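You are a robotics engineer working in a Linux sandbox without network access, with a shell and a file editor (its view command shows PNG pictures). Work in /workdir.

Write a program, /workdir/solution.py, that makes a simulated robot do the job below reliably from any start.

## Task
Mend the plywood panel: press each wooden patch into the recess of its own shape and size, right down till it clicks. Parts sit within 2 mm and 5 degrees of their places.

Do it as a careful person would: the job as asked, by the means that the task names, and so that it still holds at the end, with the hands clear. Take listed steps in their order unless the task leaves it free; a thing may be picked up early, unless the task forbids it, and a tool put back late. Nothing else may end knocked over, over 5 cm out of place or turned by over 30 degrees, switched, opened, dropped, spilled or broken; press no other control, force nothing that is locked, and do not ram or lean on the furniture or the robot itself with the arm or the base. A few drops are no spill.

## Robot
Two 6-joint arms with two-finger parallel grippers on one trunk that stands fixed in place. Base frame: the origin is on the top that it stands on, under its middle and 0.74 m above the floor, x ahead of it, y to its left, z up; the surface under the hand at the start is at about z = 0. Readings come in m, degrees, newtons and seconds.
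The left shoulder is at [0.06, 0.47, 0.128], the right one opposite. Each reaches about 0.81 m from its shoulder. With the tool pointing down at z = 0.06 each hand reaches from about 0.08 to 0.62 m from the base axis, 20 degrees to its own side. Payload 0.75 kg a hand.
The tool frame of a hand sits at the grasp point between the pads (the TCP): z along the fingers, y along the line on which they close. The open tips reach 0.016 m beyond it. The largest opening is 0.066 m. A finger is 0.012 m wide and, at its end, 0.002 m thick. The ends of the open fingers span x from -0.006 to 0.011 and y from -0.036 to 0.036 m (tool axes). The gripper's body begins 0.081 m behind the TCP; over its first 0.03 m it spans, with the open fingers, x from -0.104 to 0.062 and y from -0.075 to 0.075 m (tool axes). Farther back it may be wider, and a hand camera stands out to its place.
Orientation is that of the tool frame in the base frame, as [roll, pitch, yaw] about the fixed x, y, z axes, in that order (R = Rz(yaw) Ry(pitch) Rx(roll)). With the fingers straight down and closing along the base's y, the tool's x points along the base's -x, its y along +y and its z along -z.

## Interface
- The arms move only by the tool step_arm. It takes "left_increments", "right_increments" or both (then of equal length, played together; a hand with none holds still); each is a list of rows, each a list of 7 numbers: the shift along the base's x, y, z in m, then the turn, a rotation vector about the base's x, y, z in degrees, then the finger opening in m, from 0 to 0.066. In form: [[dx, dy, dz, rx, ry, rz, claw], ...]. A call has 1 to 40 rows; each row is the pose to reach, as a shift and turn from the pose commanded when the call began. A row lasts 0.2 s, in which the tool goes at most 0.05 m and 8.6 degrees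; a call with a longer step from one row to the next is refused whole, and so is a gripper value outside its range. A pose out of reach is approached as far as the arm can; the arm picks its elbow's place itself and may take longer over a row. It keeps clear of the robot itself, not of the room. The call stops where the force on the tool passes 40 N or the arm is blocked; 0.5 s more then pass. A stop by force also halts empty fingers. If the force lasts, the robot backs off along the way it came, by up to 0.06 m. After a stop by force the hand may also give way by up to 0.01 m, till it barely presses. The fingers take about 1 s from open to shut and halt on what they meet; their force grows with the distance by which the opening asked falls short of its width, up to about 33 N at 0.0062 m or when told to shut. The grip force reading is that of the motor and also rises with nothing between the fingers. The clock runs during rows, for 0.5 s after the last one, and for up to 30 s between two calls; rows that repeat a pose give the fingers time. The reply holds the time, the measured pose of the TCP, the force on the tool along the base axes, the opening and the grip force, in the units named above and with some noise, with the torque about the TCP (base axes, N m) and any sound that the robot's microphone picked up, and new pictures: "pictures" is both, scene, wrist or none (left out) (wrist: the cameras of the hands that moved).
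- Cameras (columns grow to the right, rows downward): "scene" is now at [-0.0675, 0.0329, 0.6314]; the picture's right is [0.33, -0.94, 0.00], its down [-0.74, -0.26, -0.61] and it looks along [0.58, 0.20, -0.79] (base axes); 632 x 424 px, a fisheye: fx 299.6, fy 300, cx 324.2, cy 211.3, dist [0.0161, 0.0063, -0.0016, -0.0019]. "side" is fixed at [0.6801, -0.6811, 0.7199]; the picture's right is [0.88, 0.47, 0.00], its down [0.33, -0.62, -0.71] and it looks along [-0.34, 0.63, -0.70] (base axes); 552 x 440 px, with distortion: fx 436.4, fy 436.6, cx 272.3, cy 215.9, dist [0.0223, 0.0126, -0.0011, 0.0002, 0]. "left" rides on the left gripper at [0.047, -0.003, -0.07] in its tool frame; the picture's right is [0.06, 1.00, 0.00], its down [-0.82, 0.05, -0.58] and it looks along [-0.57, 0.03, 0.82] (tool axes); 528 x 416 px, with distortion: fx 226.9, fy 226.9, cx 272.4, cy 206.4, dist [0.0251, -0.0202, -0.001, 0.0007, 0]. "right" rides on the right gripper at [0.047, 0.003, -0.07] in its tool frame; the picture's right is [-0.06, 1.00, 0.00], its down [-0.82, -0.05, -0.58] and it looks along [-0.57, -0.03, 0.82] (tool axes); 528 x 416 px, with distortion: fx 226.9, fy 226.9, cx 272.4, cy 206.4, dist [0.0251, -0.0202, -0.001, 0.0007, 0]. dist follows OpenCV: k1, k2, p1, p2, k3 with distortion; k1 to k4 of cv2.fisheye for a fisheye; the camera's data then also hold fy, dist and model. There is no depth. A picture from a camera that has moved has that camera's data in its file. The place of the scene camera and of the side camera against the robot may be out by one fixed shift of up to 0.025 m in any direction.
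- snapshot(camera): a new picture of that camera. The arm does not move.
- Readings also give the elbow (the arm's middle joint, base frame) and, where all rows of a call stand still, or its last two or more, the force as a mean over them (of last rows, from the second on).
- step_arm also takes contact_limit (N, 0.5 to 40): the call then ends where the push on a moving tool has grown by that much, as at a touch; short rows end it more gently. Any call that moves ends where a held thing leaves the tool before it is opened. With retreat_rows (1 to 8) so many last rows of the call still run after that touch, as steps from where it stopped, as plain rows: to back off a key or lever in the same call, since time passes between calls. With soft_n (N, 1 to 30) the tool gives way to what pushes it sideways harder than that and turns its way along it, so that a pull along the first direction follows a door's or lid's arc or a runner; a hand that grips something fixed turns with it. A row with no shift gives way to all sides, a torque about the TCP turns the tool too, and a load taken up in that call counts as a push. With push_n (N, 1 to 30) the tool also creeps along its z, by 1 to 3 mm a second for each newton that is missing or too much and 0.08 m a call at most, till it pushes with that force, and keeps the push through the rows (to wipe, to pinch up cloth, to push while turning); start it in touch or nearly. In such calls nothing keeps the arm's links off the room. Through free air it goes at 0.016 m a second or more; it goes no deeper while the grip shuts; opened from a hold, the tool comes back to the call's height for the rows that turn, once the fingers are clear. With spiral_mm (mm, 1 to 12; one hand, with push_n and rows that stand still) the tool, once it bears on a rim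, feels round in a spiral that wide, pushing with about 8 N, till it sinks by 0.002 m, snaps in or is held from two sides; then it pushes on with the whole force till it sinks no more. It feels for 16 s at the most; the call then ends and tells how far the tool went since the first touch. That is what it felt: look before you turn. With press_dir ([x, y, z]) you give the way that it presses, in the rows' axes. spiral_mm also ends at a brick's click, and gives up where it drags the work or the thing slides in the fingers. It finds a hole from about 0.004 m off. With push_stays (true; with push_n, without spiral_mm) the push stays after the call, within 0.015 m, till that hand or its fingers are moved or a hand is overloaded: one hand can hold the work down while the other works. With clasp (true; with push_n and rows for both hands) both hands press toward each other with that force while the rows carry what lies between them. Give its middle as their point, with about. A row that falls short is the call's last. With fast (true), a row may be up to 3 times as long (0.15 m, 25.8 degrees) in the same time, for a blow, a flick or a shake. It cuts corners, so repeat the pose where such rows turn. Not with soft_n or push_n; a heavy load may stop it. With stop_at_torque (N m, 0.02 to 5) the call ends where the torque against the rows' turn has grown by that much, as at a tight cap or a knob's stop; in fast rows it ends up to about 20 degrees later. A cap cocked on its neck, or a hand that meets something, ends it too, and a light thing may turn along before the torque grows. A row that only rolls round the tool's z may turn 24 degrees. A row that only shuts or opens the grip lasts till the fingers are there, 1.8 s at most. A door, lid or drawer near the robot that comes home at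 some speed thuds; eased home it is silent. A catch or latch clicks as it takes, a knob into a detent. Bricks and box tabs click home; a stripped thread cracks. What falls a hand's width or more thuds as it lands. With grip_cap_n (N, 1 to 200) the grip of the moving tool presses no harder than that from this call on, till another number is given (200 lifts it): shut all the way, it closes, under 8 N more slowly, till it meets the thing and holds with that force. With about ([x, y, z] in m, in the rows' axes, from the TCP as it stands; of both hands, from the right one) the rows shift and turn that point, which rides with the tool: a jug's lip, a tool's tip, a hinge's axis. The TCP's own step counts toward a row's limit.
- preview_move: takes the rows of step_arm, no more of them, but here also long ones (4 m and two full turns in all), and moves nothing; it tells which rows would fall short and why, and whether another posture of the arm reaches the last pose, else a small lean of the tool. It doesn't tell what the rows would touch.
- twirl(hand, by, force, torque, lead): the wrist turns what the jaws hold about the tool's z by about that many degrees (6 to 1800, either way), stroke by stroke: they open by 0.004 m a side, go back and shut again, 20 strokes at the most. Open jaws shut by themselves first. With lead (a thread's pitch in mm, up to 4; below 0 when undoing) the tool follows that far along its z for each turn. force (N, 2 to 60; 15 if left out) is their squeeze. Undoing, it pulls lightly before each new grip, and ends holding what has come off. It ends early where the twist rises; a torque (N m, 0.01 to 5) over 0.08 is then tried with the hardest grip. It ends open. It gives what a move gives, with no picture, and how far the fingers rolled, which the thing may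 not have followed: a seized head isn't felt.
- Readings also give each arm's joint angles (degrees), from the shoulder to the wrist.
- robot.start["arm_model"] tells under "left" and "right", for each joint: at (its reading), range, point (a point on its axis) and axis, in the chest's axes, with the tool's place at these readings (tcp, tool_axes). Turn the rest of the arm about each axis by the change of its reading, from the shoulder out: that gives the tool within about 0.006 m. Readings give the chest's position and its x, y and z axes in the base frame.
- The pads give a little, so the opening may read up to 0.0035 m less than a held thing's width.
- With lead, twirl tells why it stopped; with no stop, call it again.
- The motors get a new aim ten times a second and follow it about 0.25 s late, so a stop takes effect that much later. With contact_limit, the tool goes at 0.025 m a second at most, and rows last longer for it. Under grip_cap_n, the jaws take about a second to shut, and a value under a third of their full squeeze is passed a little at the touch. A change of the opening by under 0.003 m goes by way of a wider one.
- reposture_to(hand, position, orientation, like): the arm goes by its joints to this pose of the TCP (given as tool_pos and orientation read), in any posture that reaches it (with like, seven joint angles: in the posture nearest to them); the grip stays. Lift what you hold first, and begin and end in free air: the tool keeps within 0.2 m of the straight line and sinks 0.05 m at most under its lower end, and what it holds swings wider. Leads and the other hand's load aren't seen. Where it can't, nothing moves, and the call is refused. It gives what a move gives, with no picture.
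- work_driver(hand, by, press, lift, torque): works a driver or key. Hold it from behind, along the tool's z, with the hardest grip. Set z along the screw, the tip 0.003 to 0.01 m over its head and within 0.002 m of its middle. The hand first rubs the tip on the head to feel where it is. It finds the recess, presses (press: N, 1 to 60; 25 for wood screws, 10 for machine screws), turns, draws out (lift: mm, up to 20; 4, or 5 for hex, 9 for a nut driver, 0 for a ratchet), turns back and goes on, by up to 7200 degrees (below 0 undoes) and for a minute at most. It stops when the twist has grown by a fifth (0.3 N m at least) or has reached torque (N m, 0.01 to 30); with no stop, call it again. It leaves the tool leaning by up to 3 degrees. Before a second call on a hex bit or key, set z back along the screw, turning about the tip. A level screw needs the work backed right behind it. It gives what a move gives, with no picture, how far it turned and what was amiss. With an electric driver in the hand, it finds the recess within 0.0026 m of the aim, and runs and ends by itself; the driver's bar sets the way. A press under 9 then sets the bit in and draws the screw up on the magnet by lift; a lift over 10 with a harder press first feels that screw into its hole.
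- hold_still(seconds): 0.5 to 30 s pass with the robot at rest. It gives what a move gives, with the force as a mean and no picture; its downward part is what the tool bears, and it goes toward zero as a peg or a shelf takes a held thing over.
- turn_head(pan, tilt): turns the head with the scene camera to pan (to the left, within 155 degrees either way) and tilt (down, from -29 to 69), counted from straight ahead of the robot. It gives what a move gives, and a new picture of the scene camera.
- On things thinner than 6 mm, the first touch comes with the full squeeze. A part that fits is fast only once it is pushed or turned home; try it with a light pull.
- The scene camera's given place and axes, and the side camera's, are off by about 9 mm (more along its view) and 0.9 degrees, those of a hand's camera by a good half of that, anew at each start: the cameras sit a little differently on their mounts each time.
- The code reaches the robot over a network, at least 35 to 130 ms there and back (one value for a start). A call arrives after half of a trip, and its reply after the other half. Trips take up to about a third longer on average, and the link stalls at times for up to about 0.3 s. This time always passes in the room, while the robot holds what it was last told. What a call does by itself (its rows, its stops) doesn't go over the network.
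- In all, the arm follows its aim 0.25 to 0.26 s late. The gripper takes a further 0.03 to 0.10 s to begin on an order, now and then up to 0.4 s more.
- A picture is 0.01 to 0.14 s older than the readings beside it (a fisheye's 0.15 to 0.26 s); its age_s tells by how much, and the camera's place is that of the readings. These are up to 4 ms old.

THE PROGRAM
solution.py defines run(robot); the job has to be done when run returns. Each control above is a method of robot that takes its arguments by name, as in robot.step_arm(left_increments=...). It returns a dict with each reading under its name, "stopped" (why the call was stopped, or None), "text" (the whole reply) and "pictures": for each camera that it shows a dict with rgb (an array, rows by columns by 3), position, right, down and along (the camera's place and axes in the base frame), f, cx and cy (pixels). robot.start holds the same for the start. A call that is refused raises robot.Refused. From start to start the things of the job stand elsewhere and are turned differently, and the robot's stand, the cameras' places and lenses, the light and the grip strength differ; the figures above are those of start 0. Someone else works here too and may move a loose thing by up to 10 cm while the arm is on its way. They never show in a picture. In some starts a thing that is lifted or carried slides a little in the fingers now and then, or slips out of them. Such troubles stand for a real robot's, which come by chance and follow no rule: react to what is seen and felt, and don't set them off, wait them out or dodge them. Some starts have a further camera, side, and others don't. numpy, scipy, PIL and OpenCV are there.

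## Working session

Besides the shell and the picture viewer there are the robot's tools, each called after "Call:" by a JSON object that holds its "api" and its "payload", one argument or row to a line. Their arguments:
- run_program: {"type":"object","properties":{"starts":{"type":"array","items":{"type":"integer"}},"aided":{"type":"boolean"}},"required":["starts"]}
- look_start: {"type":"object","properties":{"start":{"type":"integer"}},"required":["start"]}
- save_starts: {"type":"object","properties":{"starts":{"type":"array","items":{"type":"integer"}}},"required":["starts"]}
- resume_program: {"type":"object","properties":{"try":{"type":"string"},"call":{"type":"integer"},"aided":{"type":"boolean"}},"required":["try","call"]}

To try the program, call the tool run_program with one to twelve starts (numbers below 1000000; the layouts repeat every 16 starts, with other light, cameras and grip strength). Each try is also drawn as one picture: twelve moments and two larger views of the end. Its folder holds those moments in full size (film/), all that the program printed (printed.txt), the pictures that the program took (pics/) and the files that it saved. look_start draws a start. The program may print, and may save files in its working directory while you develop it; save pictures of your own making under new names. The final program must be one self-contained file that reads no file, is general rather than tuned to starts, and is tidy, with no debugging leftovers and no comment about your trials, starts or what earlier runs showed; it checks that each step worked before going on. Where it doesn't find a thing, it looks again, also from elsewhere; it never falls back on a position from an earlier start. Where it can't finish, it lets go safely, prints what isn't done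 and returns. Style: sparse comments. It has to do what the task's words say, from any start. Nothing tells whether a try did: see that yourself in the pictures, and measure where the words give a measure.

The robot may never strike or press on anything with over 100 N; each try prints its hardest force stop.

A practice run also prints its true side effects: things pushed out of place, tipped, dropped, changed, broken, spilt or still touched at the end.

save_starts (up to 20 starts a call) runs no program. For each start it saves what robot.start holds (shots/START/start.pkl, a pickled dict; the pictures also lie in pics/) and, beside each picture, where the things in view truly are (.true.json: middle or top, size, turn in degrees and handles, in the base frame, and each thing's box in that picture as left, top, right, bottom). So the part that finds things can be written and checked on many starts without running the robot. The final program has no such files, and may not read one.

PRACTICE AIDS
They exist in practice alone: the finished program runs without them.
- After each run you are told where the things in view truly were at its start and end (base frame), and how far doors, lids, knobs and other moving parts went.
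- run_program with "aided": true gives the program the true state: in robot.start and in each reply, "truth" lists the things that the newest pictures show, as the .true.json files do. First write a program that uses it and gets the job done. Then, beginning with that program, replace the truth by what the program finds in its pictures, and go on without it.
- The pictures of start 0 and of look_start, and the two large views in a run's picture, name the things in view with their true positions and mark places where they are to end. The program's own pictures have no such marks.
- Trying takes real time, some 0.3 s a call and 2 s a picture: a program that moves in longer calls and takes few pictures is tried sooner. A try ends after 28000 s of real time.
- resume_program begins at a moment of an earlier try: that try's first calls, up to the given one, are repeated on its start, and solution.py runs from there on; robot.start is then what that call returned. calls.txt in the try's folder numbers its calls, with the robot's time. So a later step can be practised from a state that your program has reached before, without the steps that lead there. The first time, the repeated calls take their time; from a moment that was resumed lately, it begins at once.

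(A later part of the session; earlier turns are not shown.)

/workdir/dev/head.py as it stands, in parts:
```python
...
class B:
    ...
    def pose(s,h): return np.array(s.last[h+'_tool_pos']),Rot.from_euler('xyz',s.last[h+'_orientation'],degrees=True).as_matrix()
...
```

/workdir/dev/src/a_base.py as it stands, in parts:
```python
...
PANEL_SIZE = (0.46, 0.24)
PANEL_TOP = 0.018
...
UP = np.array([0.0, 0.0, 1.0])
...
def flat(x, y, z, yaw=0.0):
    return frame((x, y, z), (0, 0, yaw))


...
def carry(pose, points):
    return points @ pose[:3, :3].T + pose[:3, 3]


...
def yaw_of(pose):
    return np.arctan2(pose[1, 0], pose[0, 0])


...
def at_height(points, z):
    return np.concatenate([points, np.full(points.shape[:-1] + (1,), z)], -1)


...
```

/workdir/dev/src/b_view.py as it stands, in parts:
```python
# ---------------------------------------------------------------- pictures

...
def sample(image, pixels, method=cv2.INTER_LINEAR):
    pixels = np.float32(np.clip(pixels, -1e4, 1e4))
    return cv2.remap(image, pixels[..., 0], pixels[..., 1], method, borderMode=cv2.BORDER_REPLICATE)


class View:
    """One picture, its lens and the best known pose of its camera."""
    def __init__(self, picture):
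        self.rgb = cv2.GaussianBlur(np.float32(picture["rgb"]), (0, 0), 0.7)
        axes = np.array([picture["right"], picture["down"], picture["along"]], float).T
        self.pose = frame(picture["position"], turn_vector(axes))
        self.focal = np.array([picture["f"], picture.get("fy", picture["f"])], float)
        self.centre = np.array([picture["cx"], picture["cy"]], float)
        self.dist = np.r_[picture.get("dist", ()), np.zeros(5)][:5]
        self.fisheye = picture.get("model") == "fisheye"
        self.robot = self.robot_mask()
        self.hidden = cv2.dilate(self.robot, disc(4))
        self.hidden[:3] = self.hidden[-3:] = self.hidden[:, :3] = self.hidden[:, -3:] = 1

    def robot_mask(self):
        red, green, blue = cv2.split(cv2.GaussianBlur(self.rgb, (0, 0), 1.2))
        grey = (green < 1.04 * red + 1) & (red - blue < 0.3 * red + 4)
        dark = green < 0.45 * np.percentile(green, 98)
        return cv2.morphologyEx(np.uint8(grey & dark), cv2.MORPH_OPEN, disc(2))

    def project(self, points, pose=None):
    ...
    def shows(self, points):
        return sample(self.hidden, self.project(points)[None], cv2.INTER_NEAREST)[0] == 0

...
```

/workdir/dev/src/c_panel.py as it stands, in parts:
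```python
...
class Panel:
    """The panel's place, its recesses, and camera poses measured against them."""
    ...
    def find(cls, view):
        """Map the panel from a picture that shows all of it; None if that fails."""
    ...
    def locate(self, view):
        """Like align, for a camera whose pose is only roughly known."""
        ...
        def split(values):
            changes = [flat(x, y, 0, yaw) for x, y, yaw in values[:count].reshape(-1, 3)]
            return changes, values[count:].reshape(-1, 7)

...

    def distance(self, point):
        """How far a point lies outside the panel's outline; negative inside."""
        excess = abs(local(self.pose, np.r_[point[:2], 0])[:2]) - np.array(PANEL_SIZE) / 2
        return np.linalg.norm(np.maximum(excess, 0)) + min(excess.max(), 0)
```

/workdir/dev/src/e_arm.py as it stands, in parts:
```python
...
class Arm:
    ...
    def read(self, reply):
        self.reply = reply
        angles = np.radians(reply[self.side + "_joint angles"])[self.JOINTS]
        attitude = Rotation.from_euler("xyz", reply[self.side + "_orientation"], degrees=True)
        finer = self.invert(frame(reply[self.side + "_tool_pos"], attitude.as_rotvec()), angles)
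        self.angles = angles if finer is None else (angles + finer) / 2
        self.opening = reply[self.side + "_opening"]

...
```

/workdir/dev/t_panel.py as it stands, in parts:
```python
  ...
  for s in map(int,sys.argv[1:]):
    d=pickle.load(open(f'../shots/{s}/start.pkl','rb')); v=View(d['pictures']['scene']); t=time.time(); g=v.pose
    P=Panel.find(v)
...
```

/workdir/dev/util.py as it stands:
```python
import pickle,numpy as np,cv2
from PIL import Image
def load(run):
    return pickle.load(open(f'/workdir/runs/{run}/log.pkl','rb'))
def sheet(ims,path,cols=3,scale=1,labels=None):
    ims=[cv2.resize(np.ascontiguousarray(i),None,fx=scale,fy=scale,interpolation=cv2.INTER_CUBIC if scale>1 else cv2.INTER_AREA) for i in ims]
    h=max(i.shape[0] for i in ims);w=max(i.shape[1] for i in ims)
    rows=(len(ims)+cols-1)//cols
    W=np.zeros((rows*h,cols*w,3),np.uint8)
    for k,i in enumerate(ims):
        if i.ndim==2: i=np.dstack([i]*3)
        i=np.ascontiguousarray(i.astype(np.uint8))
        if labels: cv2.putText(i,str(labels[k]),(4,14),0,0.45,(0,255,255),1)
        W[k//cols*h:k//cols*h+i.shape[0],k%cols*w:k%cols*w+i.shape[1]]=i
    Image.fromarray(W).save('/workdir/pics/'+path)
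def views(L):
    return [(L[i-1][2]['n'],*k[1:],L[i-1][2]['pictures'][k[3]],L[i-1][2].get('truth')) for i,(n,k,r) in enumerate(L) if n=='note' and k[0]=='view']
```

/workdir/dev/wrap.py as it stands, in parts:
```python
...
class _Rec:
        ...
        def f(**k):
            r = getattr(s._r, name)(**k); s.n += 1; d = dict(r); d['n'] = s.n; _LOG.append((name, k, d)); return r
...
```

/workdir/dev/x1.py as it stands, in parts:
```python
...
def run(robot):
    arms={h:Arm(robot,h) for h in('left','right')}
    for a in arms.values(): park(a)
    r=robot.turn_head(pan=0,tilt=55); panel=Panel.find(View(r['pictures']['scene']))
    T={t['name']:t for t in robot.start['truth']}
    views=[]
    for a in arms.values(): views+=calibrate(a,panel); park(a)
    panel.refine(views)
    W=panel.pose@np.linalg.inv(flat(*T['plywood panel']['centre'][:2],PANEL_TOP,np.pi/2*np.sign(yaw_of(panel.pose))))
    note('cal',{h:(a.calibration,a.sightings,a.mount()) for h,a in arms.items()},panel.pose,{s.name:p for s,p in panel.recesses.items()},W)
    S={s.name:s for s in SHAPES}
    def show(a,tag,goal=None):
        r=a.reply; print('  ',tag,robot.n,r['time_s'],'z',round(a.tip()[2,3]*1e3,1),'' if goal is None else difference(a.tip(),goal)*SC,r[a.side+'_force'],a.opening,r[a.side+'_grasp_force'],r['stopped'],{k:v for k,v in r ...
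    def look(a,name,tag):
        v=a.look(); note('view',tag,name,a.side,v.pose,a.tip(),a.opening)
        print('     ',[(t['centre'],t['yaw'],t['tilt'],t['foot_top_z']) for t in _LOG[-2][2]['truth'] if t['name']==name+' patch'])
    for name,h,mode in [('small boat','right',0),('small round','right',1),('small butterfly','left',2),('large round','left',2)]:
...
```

View /workdir/pics/a.png

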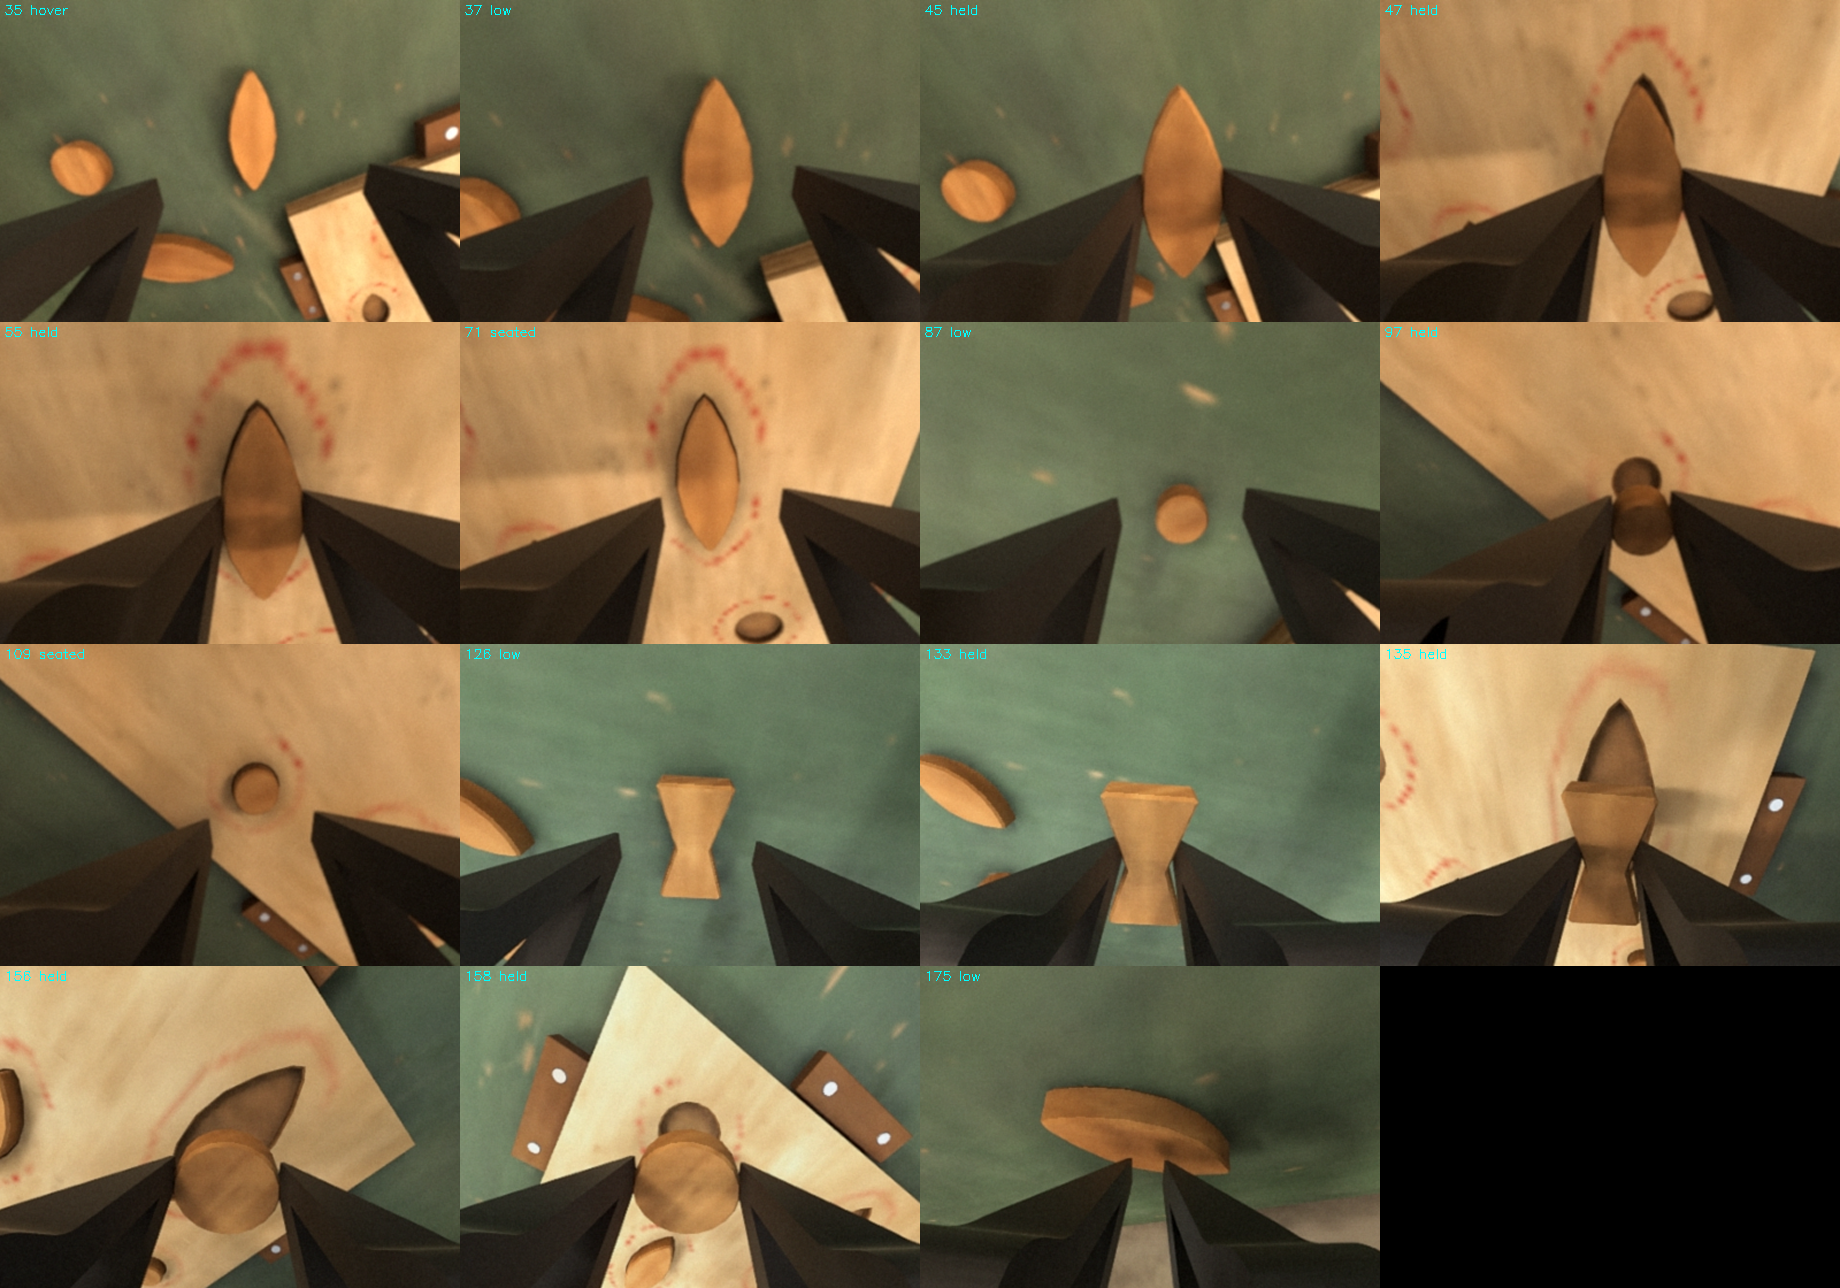

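```bash
cd /workdir/dev; python3 - <<'E'
s=open('src/b_view.py').read()
s=s.replace('''        self.robot = self.robot_mask()
''','''        red, green, blue = cv2.split(np.log(self.rgb + 4))
        self.warmth = red - (green + blue) / 2
        self.robot = self.robot_mask()
''')
open('src/b_view.py','w').write(s)
s=open('src/c_panel.py').read()
s=s.replace('''    def distance(self, point):''','''    def warmth(self, view):
        """The colour of the bare face as this camera renders it."""
        spots = np.array(list(product(np.linspace(-0.47, 0.47, 25), repeat=2))) * PANEL_SIZE
        spots = carry(self.pose, at_height(spots, 0.0))
        return float(np.percentile(sample(view.warmth, view.project(spots[view.shows(spots)])[None]), 60))

    def distance(self, point):''')
open('src/c_panel.py','w').write(s)
E
cat > t_col.py <<'E'
from t_panel import *
ims=[]
for s in range(16):
    d=pickle.load(open(f'../shots/{s}/start.pkl','rb')); v=View(d['pictures']['scene']); P=Panel.find(v)
    T={t['name']:t for f in glob.glob(f'../shots/{s}/pics/*.true.json') for t in json.load(open(f))['things']}
    W=P.pose@np.linalg.inv(flat(*T.pop('plywood panel')['centre'][:2],PANEL_TOP,np.pi/2*np.sign(yaw_of(P.pose))))
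    X=carry(W,np.array([[*t['centre'][:2],.012] for t in T.values()])); o=f'{s}'
    for h in('scene','left','right'):
        if h!='scene': v=View(d['pictures'][h]); P.locate(v)
        w=P.warmth(v); f=lambda X:np.sort(sample(v.warmth,v.project(X)[None])[0][v.shows(X)])-w
        a=f(X); b=f(np.array([p[:3,3]-UP*.003 for p in P.recesses.values()])); t=f(np.array([[x,y,0] for x in(.12,.55,.6,.7) for y in np.arange(-.3,.3,.05)]))
        o+=f' | {w:.2f} p{a[[0,len(a)//2,-1]] if len(a) else a} r{b[[0,-1]]} t{np.median(t):.2f}'
        if s in(0,4,12,9): ims.append(np.clip(np.dstack([(v.warmth-w)*400+200,(v.warmth-w)*1200,v.robot*160]),0,255).astype(np.uint8))
    print(o)
sheet(ims,'a.png',3,.8)
E
python3 t_col.py
```

```text
0 | 0.44 p[0.15 0.27 0.4 ] r[0.11 0.25] t-0.43 | 0.38 p[0.17 0.24 0.4 ] r[0.18 0.22] t-0.33 | 0.49 p[0.23 0.4  0.4 ] r[0.15 0.24] tnan
1 | 0.35 p[0.18 0.25 0.34] r[0.15 0.25] t-0.36 | 0.32 p[0.22 0.24 0.34] r[0.14 0.22] t-0.36 | 0.33 p[0.32 0.32 0.32] r[0.18 0.23] t-0.36
2 | 0.29 p[0.17 0.24 0.31] r[0.14 0.23] t-0.35 | 0.28 p[0.21 0.27 0.3 ] r[0.17 0.22] t-0.31 | 0.28 p[0.19 0.24 0.28] r[0.14 0.24] t-0.33
3 | 0.27 p[0.12 0.24 0.28] r[0.14 0.22] t-0.32 | 0.21 p[0.23 0.23 0.35] r[0.13 0.24] t-0.28 | 0.26 p[0.22 0.28 0.28] r[0.14 0.25] t-0.28
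4 | 0.40 p[0.18 0.26 0.34] r[0.06 0.18] t-0.39 | 0.32 p[0.37 0.44 0.44] r[0.25 0.34] t-0.23 | 0.35 p[0.27 0.27 0.27] r[0.19 0.26] t-0.36
5 | 0.32 p[0.17 0.22 0.31] r[0.13 0.23] t-0.33 | 0.31 p[0.22 0.24 0.24] r[0.13 0.23] t-0.31 | 0.30 p[0.3 0.3 0.3] r[0.15 0.24] t-0.33
6 | 0.36 p[0.17 0.26 0.34] r[0.12 0.22] t-0.37 | 0.25 p[0.32 0.42 0.42] r[0.21 0.3 ] t-0.26 | 0.28 p[0.5 0.5 0.5] r[0.28 0.38] t-0.20
7 | 0.39 p[0.16 0.22 0.29] r[0.1  0.18] t-0.37 | 0.29 p[0.01 0.18 0.34] r[0.21 0.27] t-0.28 | 0.30 p[0.19 0.28 0.28] r[0.12 0.25] t-0.36
8 | 0.33 p[0.14 0.21 0.34] r[0.09 0.22] t-0.35 | 0.41 p[0.2 0.2 0.2] r[0.19 0.22] t-0.34 | 0.39 p[0.2  0.25 0.25] r[0.15 0.22] t-0.34
9 | 0.35 p[0.19 0.22 0.34] r[0.13 0.22] t-0.36 | 0.41 p[0.21 0.23 0.32] r[0.18 0.23] t-0.35 | 0.42 p[0.31 0.31 0.31] r[0.18 0.23] t-0.35
10 | 0.39 p[0.16 0.25 0.31] r[0.14 0.26] t-0.37 | 0.38 p[0.23 0.28 0.35] r[0.15 0.22] t-0.36 | 0.39 p[0.32 0.34 0.34] r[0.17 0.22] t-0.38
11 | 0.41 p[0.21 0.25 0.35] r[0.14 0.26] t-0.38 | 0.43 p[0.25 0.29 0.33] r[0.15 0.24] t-0.38 | 0.40 p[] r[0.16 0.21] t-0.38
12 | 0.27 p[0.19 0.24 0.31] r[0.13 0.23] t-0.36 | 0.25 p[0.23 0.3  0.33] r[0.21 0.27] t-0.27 | 0.23 p[0.26 0.3  0.3 ] r[0.2  0.27] t-0.28
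13 | 0.43 p[0.16 0.27 0.34] r[0.12 0.22] t-0.39 | 0.46 p[0.22 0.28 0.36] r[0.15 0.23] t-0.36 | 0.43 p[0.2  0.32 0.35] r[0.14 0.26] t-0.37
14 | 0.31 p[0.24 0.31 0.4 ] r[0.21 0.32] t-0.29 | 0.10 p[0.24 0.43 0.61] r[0.42 0.56] t-0.03 | 0.41 p[0.29 0.32 0.32] r[0.15 0.26] t-0.36
15 | 0.19 p[0.23 0.31 0.39] r[0.23 0.34] t-0.26 | 0.30 p[0.22 0.24 0.32] r[0.14 0.24] t-0.37 | 0.30 p[0.2  0.25 0.29] r[0.14 0.24] t-0.38
numpy/_core/fromnumeric.py:3860: RuntimeWarning: Mean of empty slice.
  return _methods._mean(a, axis=axis, dtype=dtype,
numpy/_core/_methods.py:144: RuntimeWarning: invalid value encountered in divide
  ret = ret.dtype.type(ret / rcount)
```

View /workdir/pics/a.png

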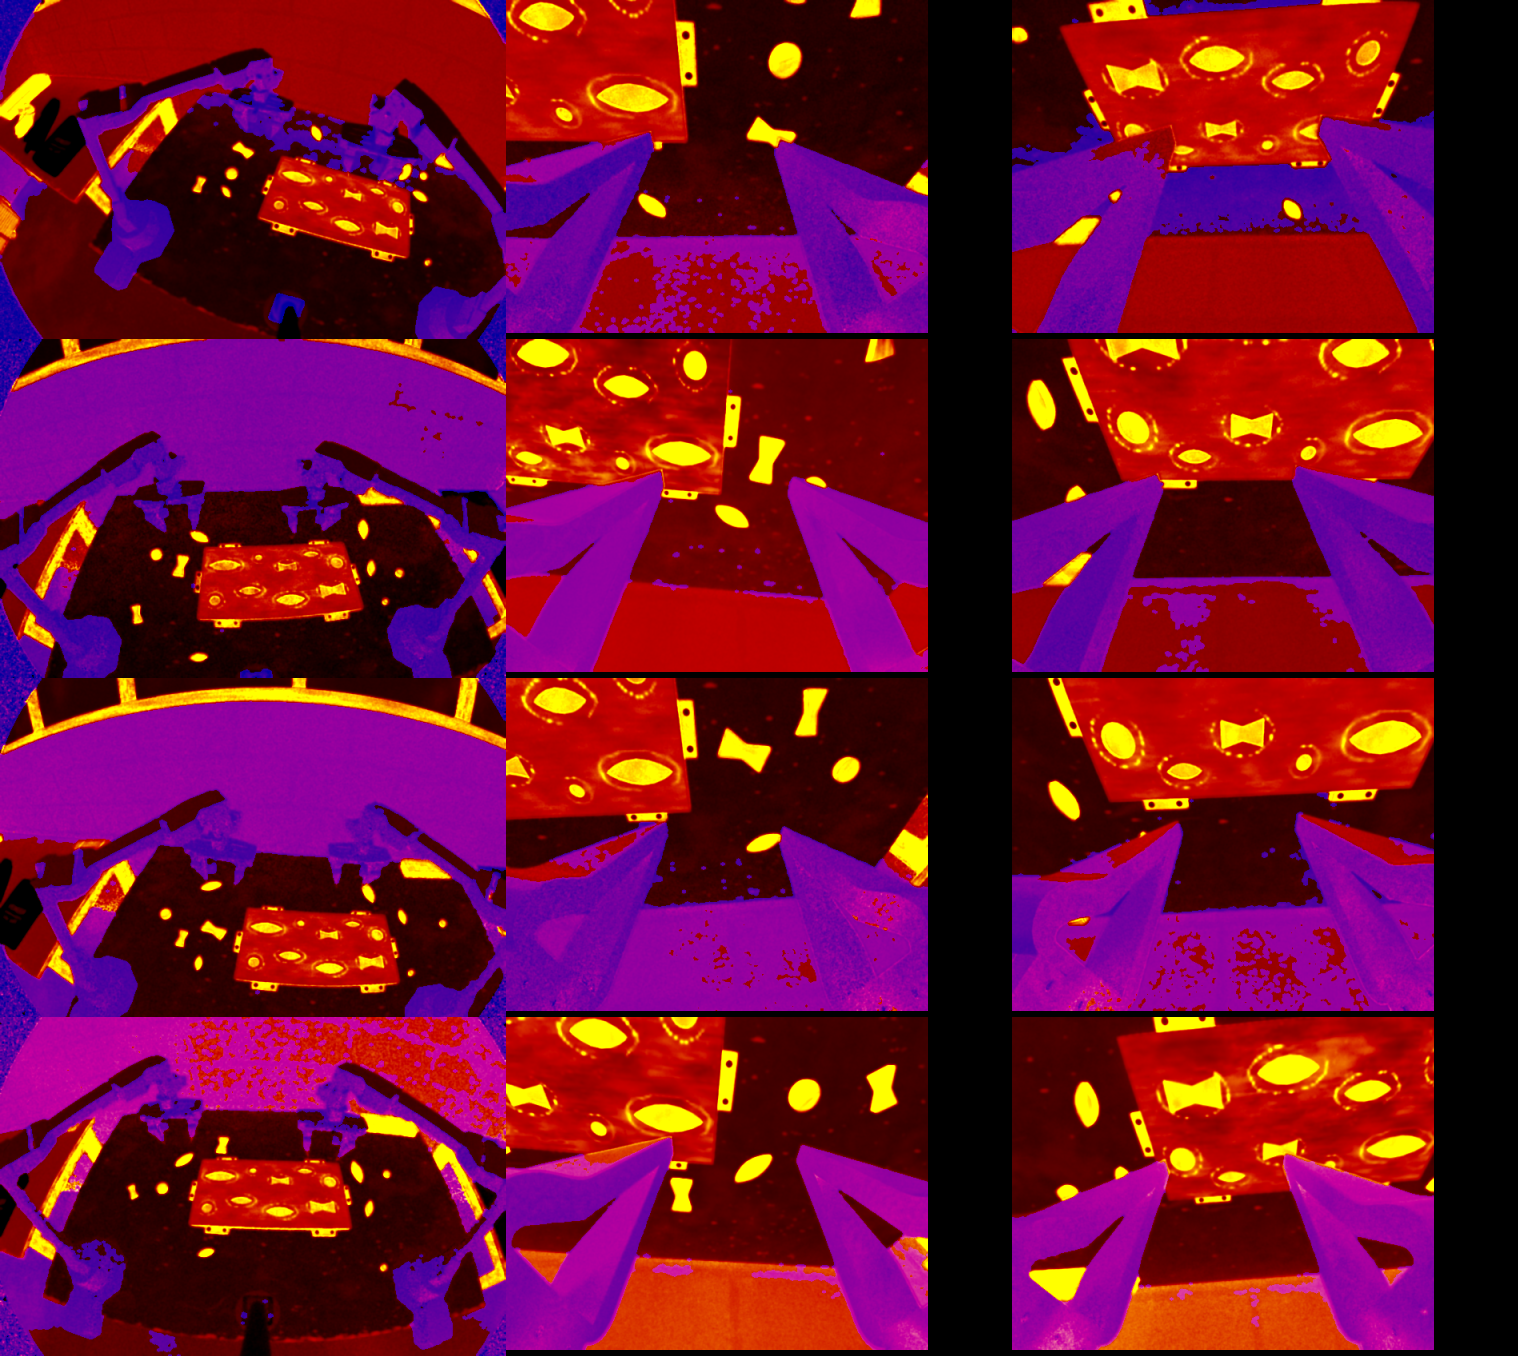

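```bash
cd /workdir; ls -la . dev dev/src runs; cat dev/src/a_base.py dev/src/b_view.py
```

```text
.:
total 64
drwxr-xr-x  7 agent agent  4096 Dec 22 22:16 .
drwxr-xr-x 22 root  root   4096 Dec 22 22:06 ..
drwxr-xr-x  3 agent agent  4096 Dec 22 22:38 dev
-rw-r--r--  1 agent agent   605 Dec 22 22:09 lay.py
drwxr-xr-x  2 agent agent  4096 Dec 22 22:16 pics
drwxr-xr-x  8 agent agent  4096 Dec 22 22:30 runs
drwxr-xr-x 18 agent agent  4096 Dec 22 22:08 shots
-rw-r--r--  1 agent agent 32625 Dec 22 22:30 solution.py
drwxr-xr-x  3 agent agent  4096 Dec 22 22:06 start0

dev:
total 116
drwxr-xr-x 3 agent agent  4096 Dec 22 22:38 .
drwxr-xr-x 7 agent agent  4096 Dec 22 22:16 ..
-rw-r--r-- 1 agent agent   560 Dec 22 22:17 M.npy
-rw-r--r-- 1 agent agent  4388 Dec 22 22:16 ba0.py
-rw-r--r-- 1 agent agent  1713 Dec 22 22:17 ba1.py
-rw-r--r-- 1 agent agent  1600 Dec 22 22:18 cal0.py
-rw-r--r-- 1 agent agent 14483 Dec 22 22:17 cams.pkl
-rw-r--r-- 1 agent agent 14483 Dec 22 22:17 cams2.pkl
-rw-r--r-- 1 agent agent  1589 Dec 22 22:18 fr0.py
-rw-r--r-- 1 agent agent   575 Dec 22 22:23 fr1.py
-rw-r--r-- 1 agent agent  1602 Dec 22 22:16 geo0.py
-rw-r--r-- 1 agent agent  2322 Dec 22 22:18 head.py
-rw-r--r-- 1 agent agent  2131 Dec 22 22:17 kin0.py
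-rw-r--r-- 1 agent agent  1494 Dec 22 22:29 sag.py
-rw-r--r-- 1 agent agent   875 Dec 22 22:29 sag2.py
drwxr-xr-x 2 agent agent  4096 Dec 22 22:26 src
-rw-r--r-- 1 agent agent  1084 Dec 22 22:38 t_col.py
-rw-r--r-- 1 agent agent  1211 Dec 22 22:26 t_panel.py
-rw-r--r-- 1 agent agent   952 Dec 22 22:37 util.py
-rw-r--r-- 1 agent agent   730 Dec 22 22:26 wrap.py
-rw-r--r-- 1 agent agent  5330 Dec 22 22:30 x1.py

dev/src:
total 44
drwxr-xr-x 2 agent agent  4096 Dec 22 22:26 .
drwxr-xr-x 3 agent agent  4096 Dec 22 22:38 ..
-rw-r--r-- 1 agent agent  5247 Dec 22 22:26 a_base.py
-rw-r--r-- 1 agent agent  4414 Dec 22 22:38 b_view.py
-rw-r--r-- 1 agent agent  7281 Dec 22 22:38 c_panel.py
-rw-r--r-- 1 agent agent 10083 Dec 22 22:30 e_arm.py

runs:
total 32
drwxr-xr-x 8 agent agent 4096 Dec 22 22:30 .
drwxr-xr-x 7 agent agent 4096 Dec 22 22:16 ..
drwxr-xr-x 3 agent agent 4096 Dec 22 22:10 002_start14
drwxr-xr-x 4 agent agent 4096 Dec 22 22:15 003_start0
drwxr-xr-x 4 agent agent 4096 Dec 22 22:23 004_start0
drwxr-xr-x 4 agent agent 4096 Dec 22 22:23 004_start1
drwxr-xr-x 4 agent agent 4096 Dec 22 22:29 005_start0
drwxr-xr-x 4 agent agent 4096 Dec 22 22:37 006_start0
"""Mend the plywood panel: press every patch into its own recess till it clicks.

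The panel is the measuring standard: its edges and recesses place the head camera and
calibrate both arms. Places are in metres, with the table top at z = 0.
"""
from dataclasses import dataclass
from functools import lru_cache
from itertools import product

import cv2
import numpy as np
from scipy.optimize import linear_sum_assignment
from scipy.spatial.transform import Rotation

PANEL_SIZE = (0.46, 0.24)
PANEL_TOP = 0.018
THICKNESS = 0.015
RIM_GAP = 0.0011
TIP_REACH = 0.016
WIDE_OPEN = 0.066
UP = np.array([0.0, 0.0, 1.0])
DEG = np.pi / 180


# ---------------------------------------------------------------- geometry

def turn(vector):
    return cv2.Rodrigues(np.array(vector, float))[0]


def turn_vector(matrix):
    return Rotation.from_matrix(matrix[:3, :3]).as_rotvec()


def frame(position=(0, 0, 0), vector=(0, 0, 0)):
    pose = np.eye(4)
    pose[:3, :3], pose[:3, 3] = turn(vector), position
    return pose


def flat(x, y, z, yaw=0.0):
    return frame((x, y, z), (0, 0, yaw))


def raised(pose, height):
    return frame(UP * height) @ pose


def nudged(pose, change):
    """The pose shifted by change[:3] and turned about its own origin by change[3:6]."""
    moved = pose.copy()
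    moved[:3, :3] = turn(change[3:6]) @ pose[:3, :3]
    moved[:3, 3] += change[:3]
    return moved


def difference(goal, pose):
    return np.r_[goal[:3, 3] - pose[:3, 3], turn_vector(goal[:3, :3] @ pose[:3, :3].T)]


def carry(pose, points):
    return points @ pose[:3, :3].T + pose[:3, 3]


def local(pose, points):
    return (points - pose[:3, 3]) @ pose[:3, :3]


def yaw_of(pose):
    return np.arctan2(pose[1, 0], pose[0, 0])


def bearing(vector):
    return np.arctan2(vector[1], vector[0])


def heading(angle):
    return np.array([np.cos(angle), np.sin(angle)])


def wrapped(angle, period=2 * np.pi):
    return (angle + period / 2) % period - period / 2


def unit(vectors):
    return vectors / (np.linalg.norm(vectors, axis=-1, keepdims=True) + 1e-12)


def at_height(points, z):
    return np.concatenate([points, np.full(points.shape[:-1] + (1,), z)], -1)


def robust_fit(errors, start, spread, scale, rounds=3):
    """Gauss-Newton with Cauchy weights and a zero-mean prior; gives values and information."""
    values, spread = np.array(start, float), np.array(spread, float)
    for _ in range(rounds):
        now = errors(values)
        slope = np.array([errors(values + step) - now for step in np.diag(spread * 1e-3)]).T * 1e3
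        weight = 1 / (scale ** 2 + now ** 2)
        information = slope.T @ (slope * weight[:, None])
        pull = slope.T @ (weight * now) + values / spread
        values = values - spread * np.linalg.solve(information + np.eye(len(values)), pull)
    return values, information / np.outer(spread, spread)


@dataclass(frozen=True)
class Shape:
    name: str
    kind: str
    length: float
    width: float

    def corners(self):
        """The outline, counter-clockwise, with the long axis along x."""
        a, b = self.length / 2, self.width / 2
        if self.kind == "round":
            half = a * heading(np.arange(16) * np.pi / 16).T
        elif self.kind == "boat":
            radius = (a * a + b * b) / (2 * b)
            arc = np.arcsin(a / radius) * np.linspace(1, -1, 7)[:-1]
            half = np.c_[radius * np.sin(arc), radius * np.cos(arc) - radius + b]
        elif self.kind == "butterfly":
            half = np.array([[a, -b], [a, b], [0, b / 2]])
        else:
            half = np.array([[a, -b], [a, b]])
        return np.r_[half, -half]

    @lru_cache(maxsize=None)
    def rim(self, count):
        """About so many points along the outline, with their outward normals."""
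        corners = self.corners()
        sides = np.roll(corners, -1, 0) - corners
        lengths = np.linalg.norm(sides, axis=1)
        shares = np.maximum(1, np.round(count * lengths / lengths.sum())).astype(int)
        along = np.concatenate([(np.arange(n) + 1) / (n + 1) for n in shares])
        sides = np.repeat(sides, shares, 0)
        points = np.repeat(corners, shares, 0) + sides * along[:, None]
        return at_height(points, 0.0), at_height(unit(sides[:, ::-1] * [1, -1]), 0.0)

    def moments(self):
        return blob_moments(self.corners())[2]


BOARD = Shape("panel", "rectangle", *PANEL_SIZE)
SHAPES = (
    Shape("large boat", "boat", 0.096, 0.038),
    Shape("medium boat", "boat", 0.079, 0.032),
    Shape("small boat", "boat", 0.063, 0.026),
    Shape("tiny boat", "boat", 0.048, 0.021),
    Shape("large butterfly", "butterfly", 0.074, 0.040),
    Shape("small butterfly", "butterfly", 0.054, 0.030),
    Shape("large round", "round", 0.040, 0.040),
    Shape("medium round", "round", 0.030, 0.030),
    Shape("small round", "round", 0.020, 0.020),
)


def blob_moments(polygon):
    """Centre, direction of the long axis, and the spreads along and across it."""
    m = cv2.moments(np.float32(polygon * 1000))
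    spreads, axes = np.linalg.eigh(np.array([[m["mu20"], m["mu11"]], [m["mu11"], m["mu02"]]]))
    centre = np.array([m["m10"], m["m01"]]) / m["m00"]
    return centre / 1000, bearing(axes[:, 1]), np.sqrt(abs(spreads[::-1]) / m["m00"]) / 1000


# ---------------------------------------------------------------- pictures

def disc(radius):
    return cv2.getStructuringElement(cv2.MORPH_ELLIPSE, (2 * radius + 1, 2 * radius + 1))


def sample(image, pixels, method=cv2.INTER_LINEAR):
    pixels = np.float32(np.clip(pixels, -1e4, 1e4))
    return cv2.remap(image, pixels[..., 0], pixels[..., 1], method, borderMode=cv2.BORDER_REPLICATE)


class View:
    """One picture, its lens and the best known pose of its camera."""

    def __init__(self, picture):
        self.rgb = cv2.GaussianBlur(np.float32(picture["rgb"]), (0, 0), 0.7)
        axes = np.array([picture["right"], picture["down"], picture["along"]], float).T
        self.pose = frame(picture["position"], turn_vector(axes))
        self.focal = np.array([picture["f"], picture.get("fy", picture["f"])], float)
        self.centre = np.array([picture["cx"], picture["cy"]], float)
        self.dist = np.r_[picture.get("dist", ()), np.zeros(5)][:5]
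        self.fisheye = picture.get("model") == "fisheye"
        red, green, blue = cv2.split(np.log(self.rgb + 4))
        self.warmth = red - (green + blue) / 2
        self.robot = self.robot_mask()
        self.hidden = cv2.dilate(self.robot, disc(4))
        self.hidden[:3] = self.hidden[-3:] = self.hidden[:, :3] = self.hidden[:, -3:] = 1

    def robot_mask(self):
        red, green, blue = cv2.split(cv2.GaussianBlur(self.rgb, (0, 0), 1.2))
        grey = (green < 1.04 * red + 1) & (red - blue < 0.3 * red + 4)
        dark = green < 0.45 * np.percentile(green, 98)
        return cv2.morphologyEx(np.uint8(grey & dark), cv2.MORPH_OPEN, disc(2))

    def project(self, points, pose=None):
        seen = local(self.pose if pose is None else pose, points)
        depth = np.maximum(seen[..., 2], 1e-3)
        x, y = seen[..., 0] / depth, seen[..., 1] / depth
        square, k = x * x + y * y + 1e-12, self.dist
        if self.fisheye:
            angle = np.arctan(np.sqrt(square))
            gain = angle * np.polyval([k[3], k[2], k[1], k[0], 1], angle ** 2) / np.sqrt(square)
            u, v = x * gain, y * gain
        else:
            capped = np.minimum(square, 2.6)
            gain = 1 + capped * (k[0] + capped * (k[1] + capped * k[4]))
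            u = x * gain + 2 * k[2] * x * y + k[3] * (square + 2 * x * x)
            v = y * gain + 2 * k[3] * x * y + k[2] * (square + 2 * y * y)
        return np.stack([u, v], -1) * self.focal + self.centre

    def cast(self, pixels, z):
        """Where the rays through these pixels meet the level plane at height z."""
        pixels = np.array(pixels, float).reshape(-1, 1, 2)
        lens = np.r_[np.c_[np.diag(self.focal), self.centre], [[0, 0, 1]]]
        if self.fisheye:
            rays = cv2.fisheye.undistortPoints(pixels, lens, self.dist[:4])
        else:
            rays = cv2.undistortPoints(pixels, lens, self.dist)
        rays = at_height(rays.reshape(-1, 2), 1.0) @ self.pose[:3, :3].T
        return self.pose[:3, 3] + rays * (z - self.pose[2, 3]) / np.minimum(rays[:, 2:], -0.02)

    def shows(self, points):
        return sample(self.hidden, self.project(points)[None], cv2.INTER_NEAREST)[0] == 0

    def crossings(self, points, normals, axis=UP):
        """The pixels of outline points and the outline's outward direction at each."""
        pixels = self.project(points)
        along = unit(self.project(points + 1e-4 * np.cross(axis, normals)) - pixels)
        across = along[:, ::-1] * [1, -1]
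        outward = self.project(points + 1e-4 * normals) - pixels
        return pixels, across * np.sign(np.sum(across * outward, 1, keepdims=True))


def peaks(steps, strength, allowed):
    """Sub-pixel place and height of the highest allowed local maximum in each row."""
    before, middle, after = strength[:, :-2], strength[:, 1:-1], strength[:, 2:]
    score = middle * allowed[:, 1:-1] * (middle >= before) * (middle >= after)
    best = np.arange(len(score)), score.argmax(1)
    bend = np.minimum(before[best] - 2 * middle[best] + after[best], -1e-6)
    shift = np.clip((before[best] - after[best]) / bend / 2, -1, 1)
    return steps[1:-1][best[1]] + shift * (steps[1] - steps[0]), score[best]


def misfit(view, points, edges, pose=None):
    """Pixel distances of model points from the edges found for them."""
    found, pixels, across = edges
    return np.sum((view.project(points[found], pose) - pixels[found]) * across[found], 1)
```

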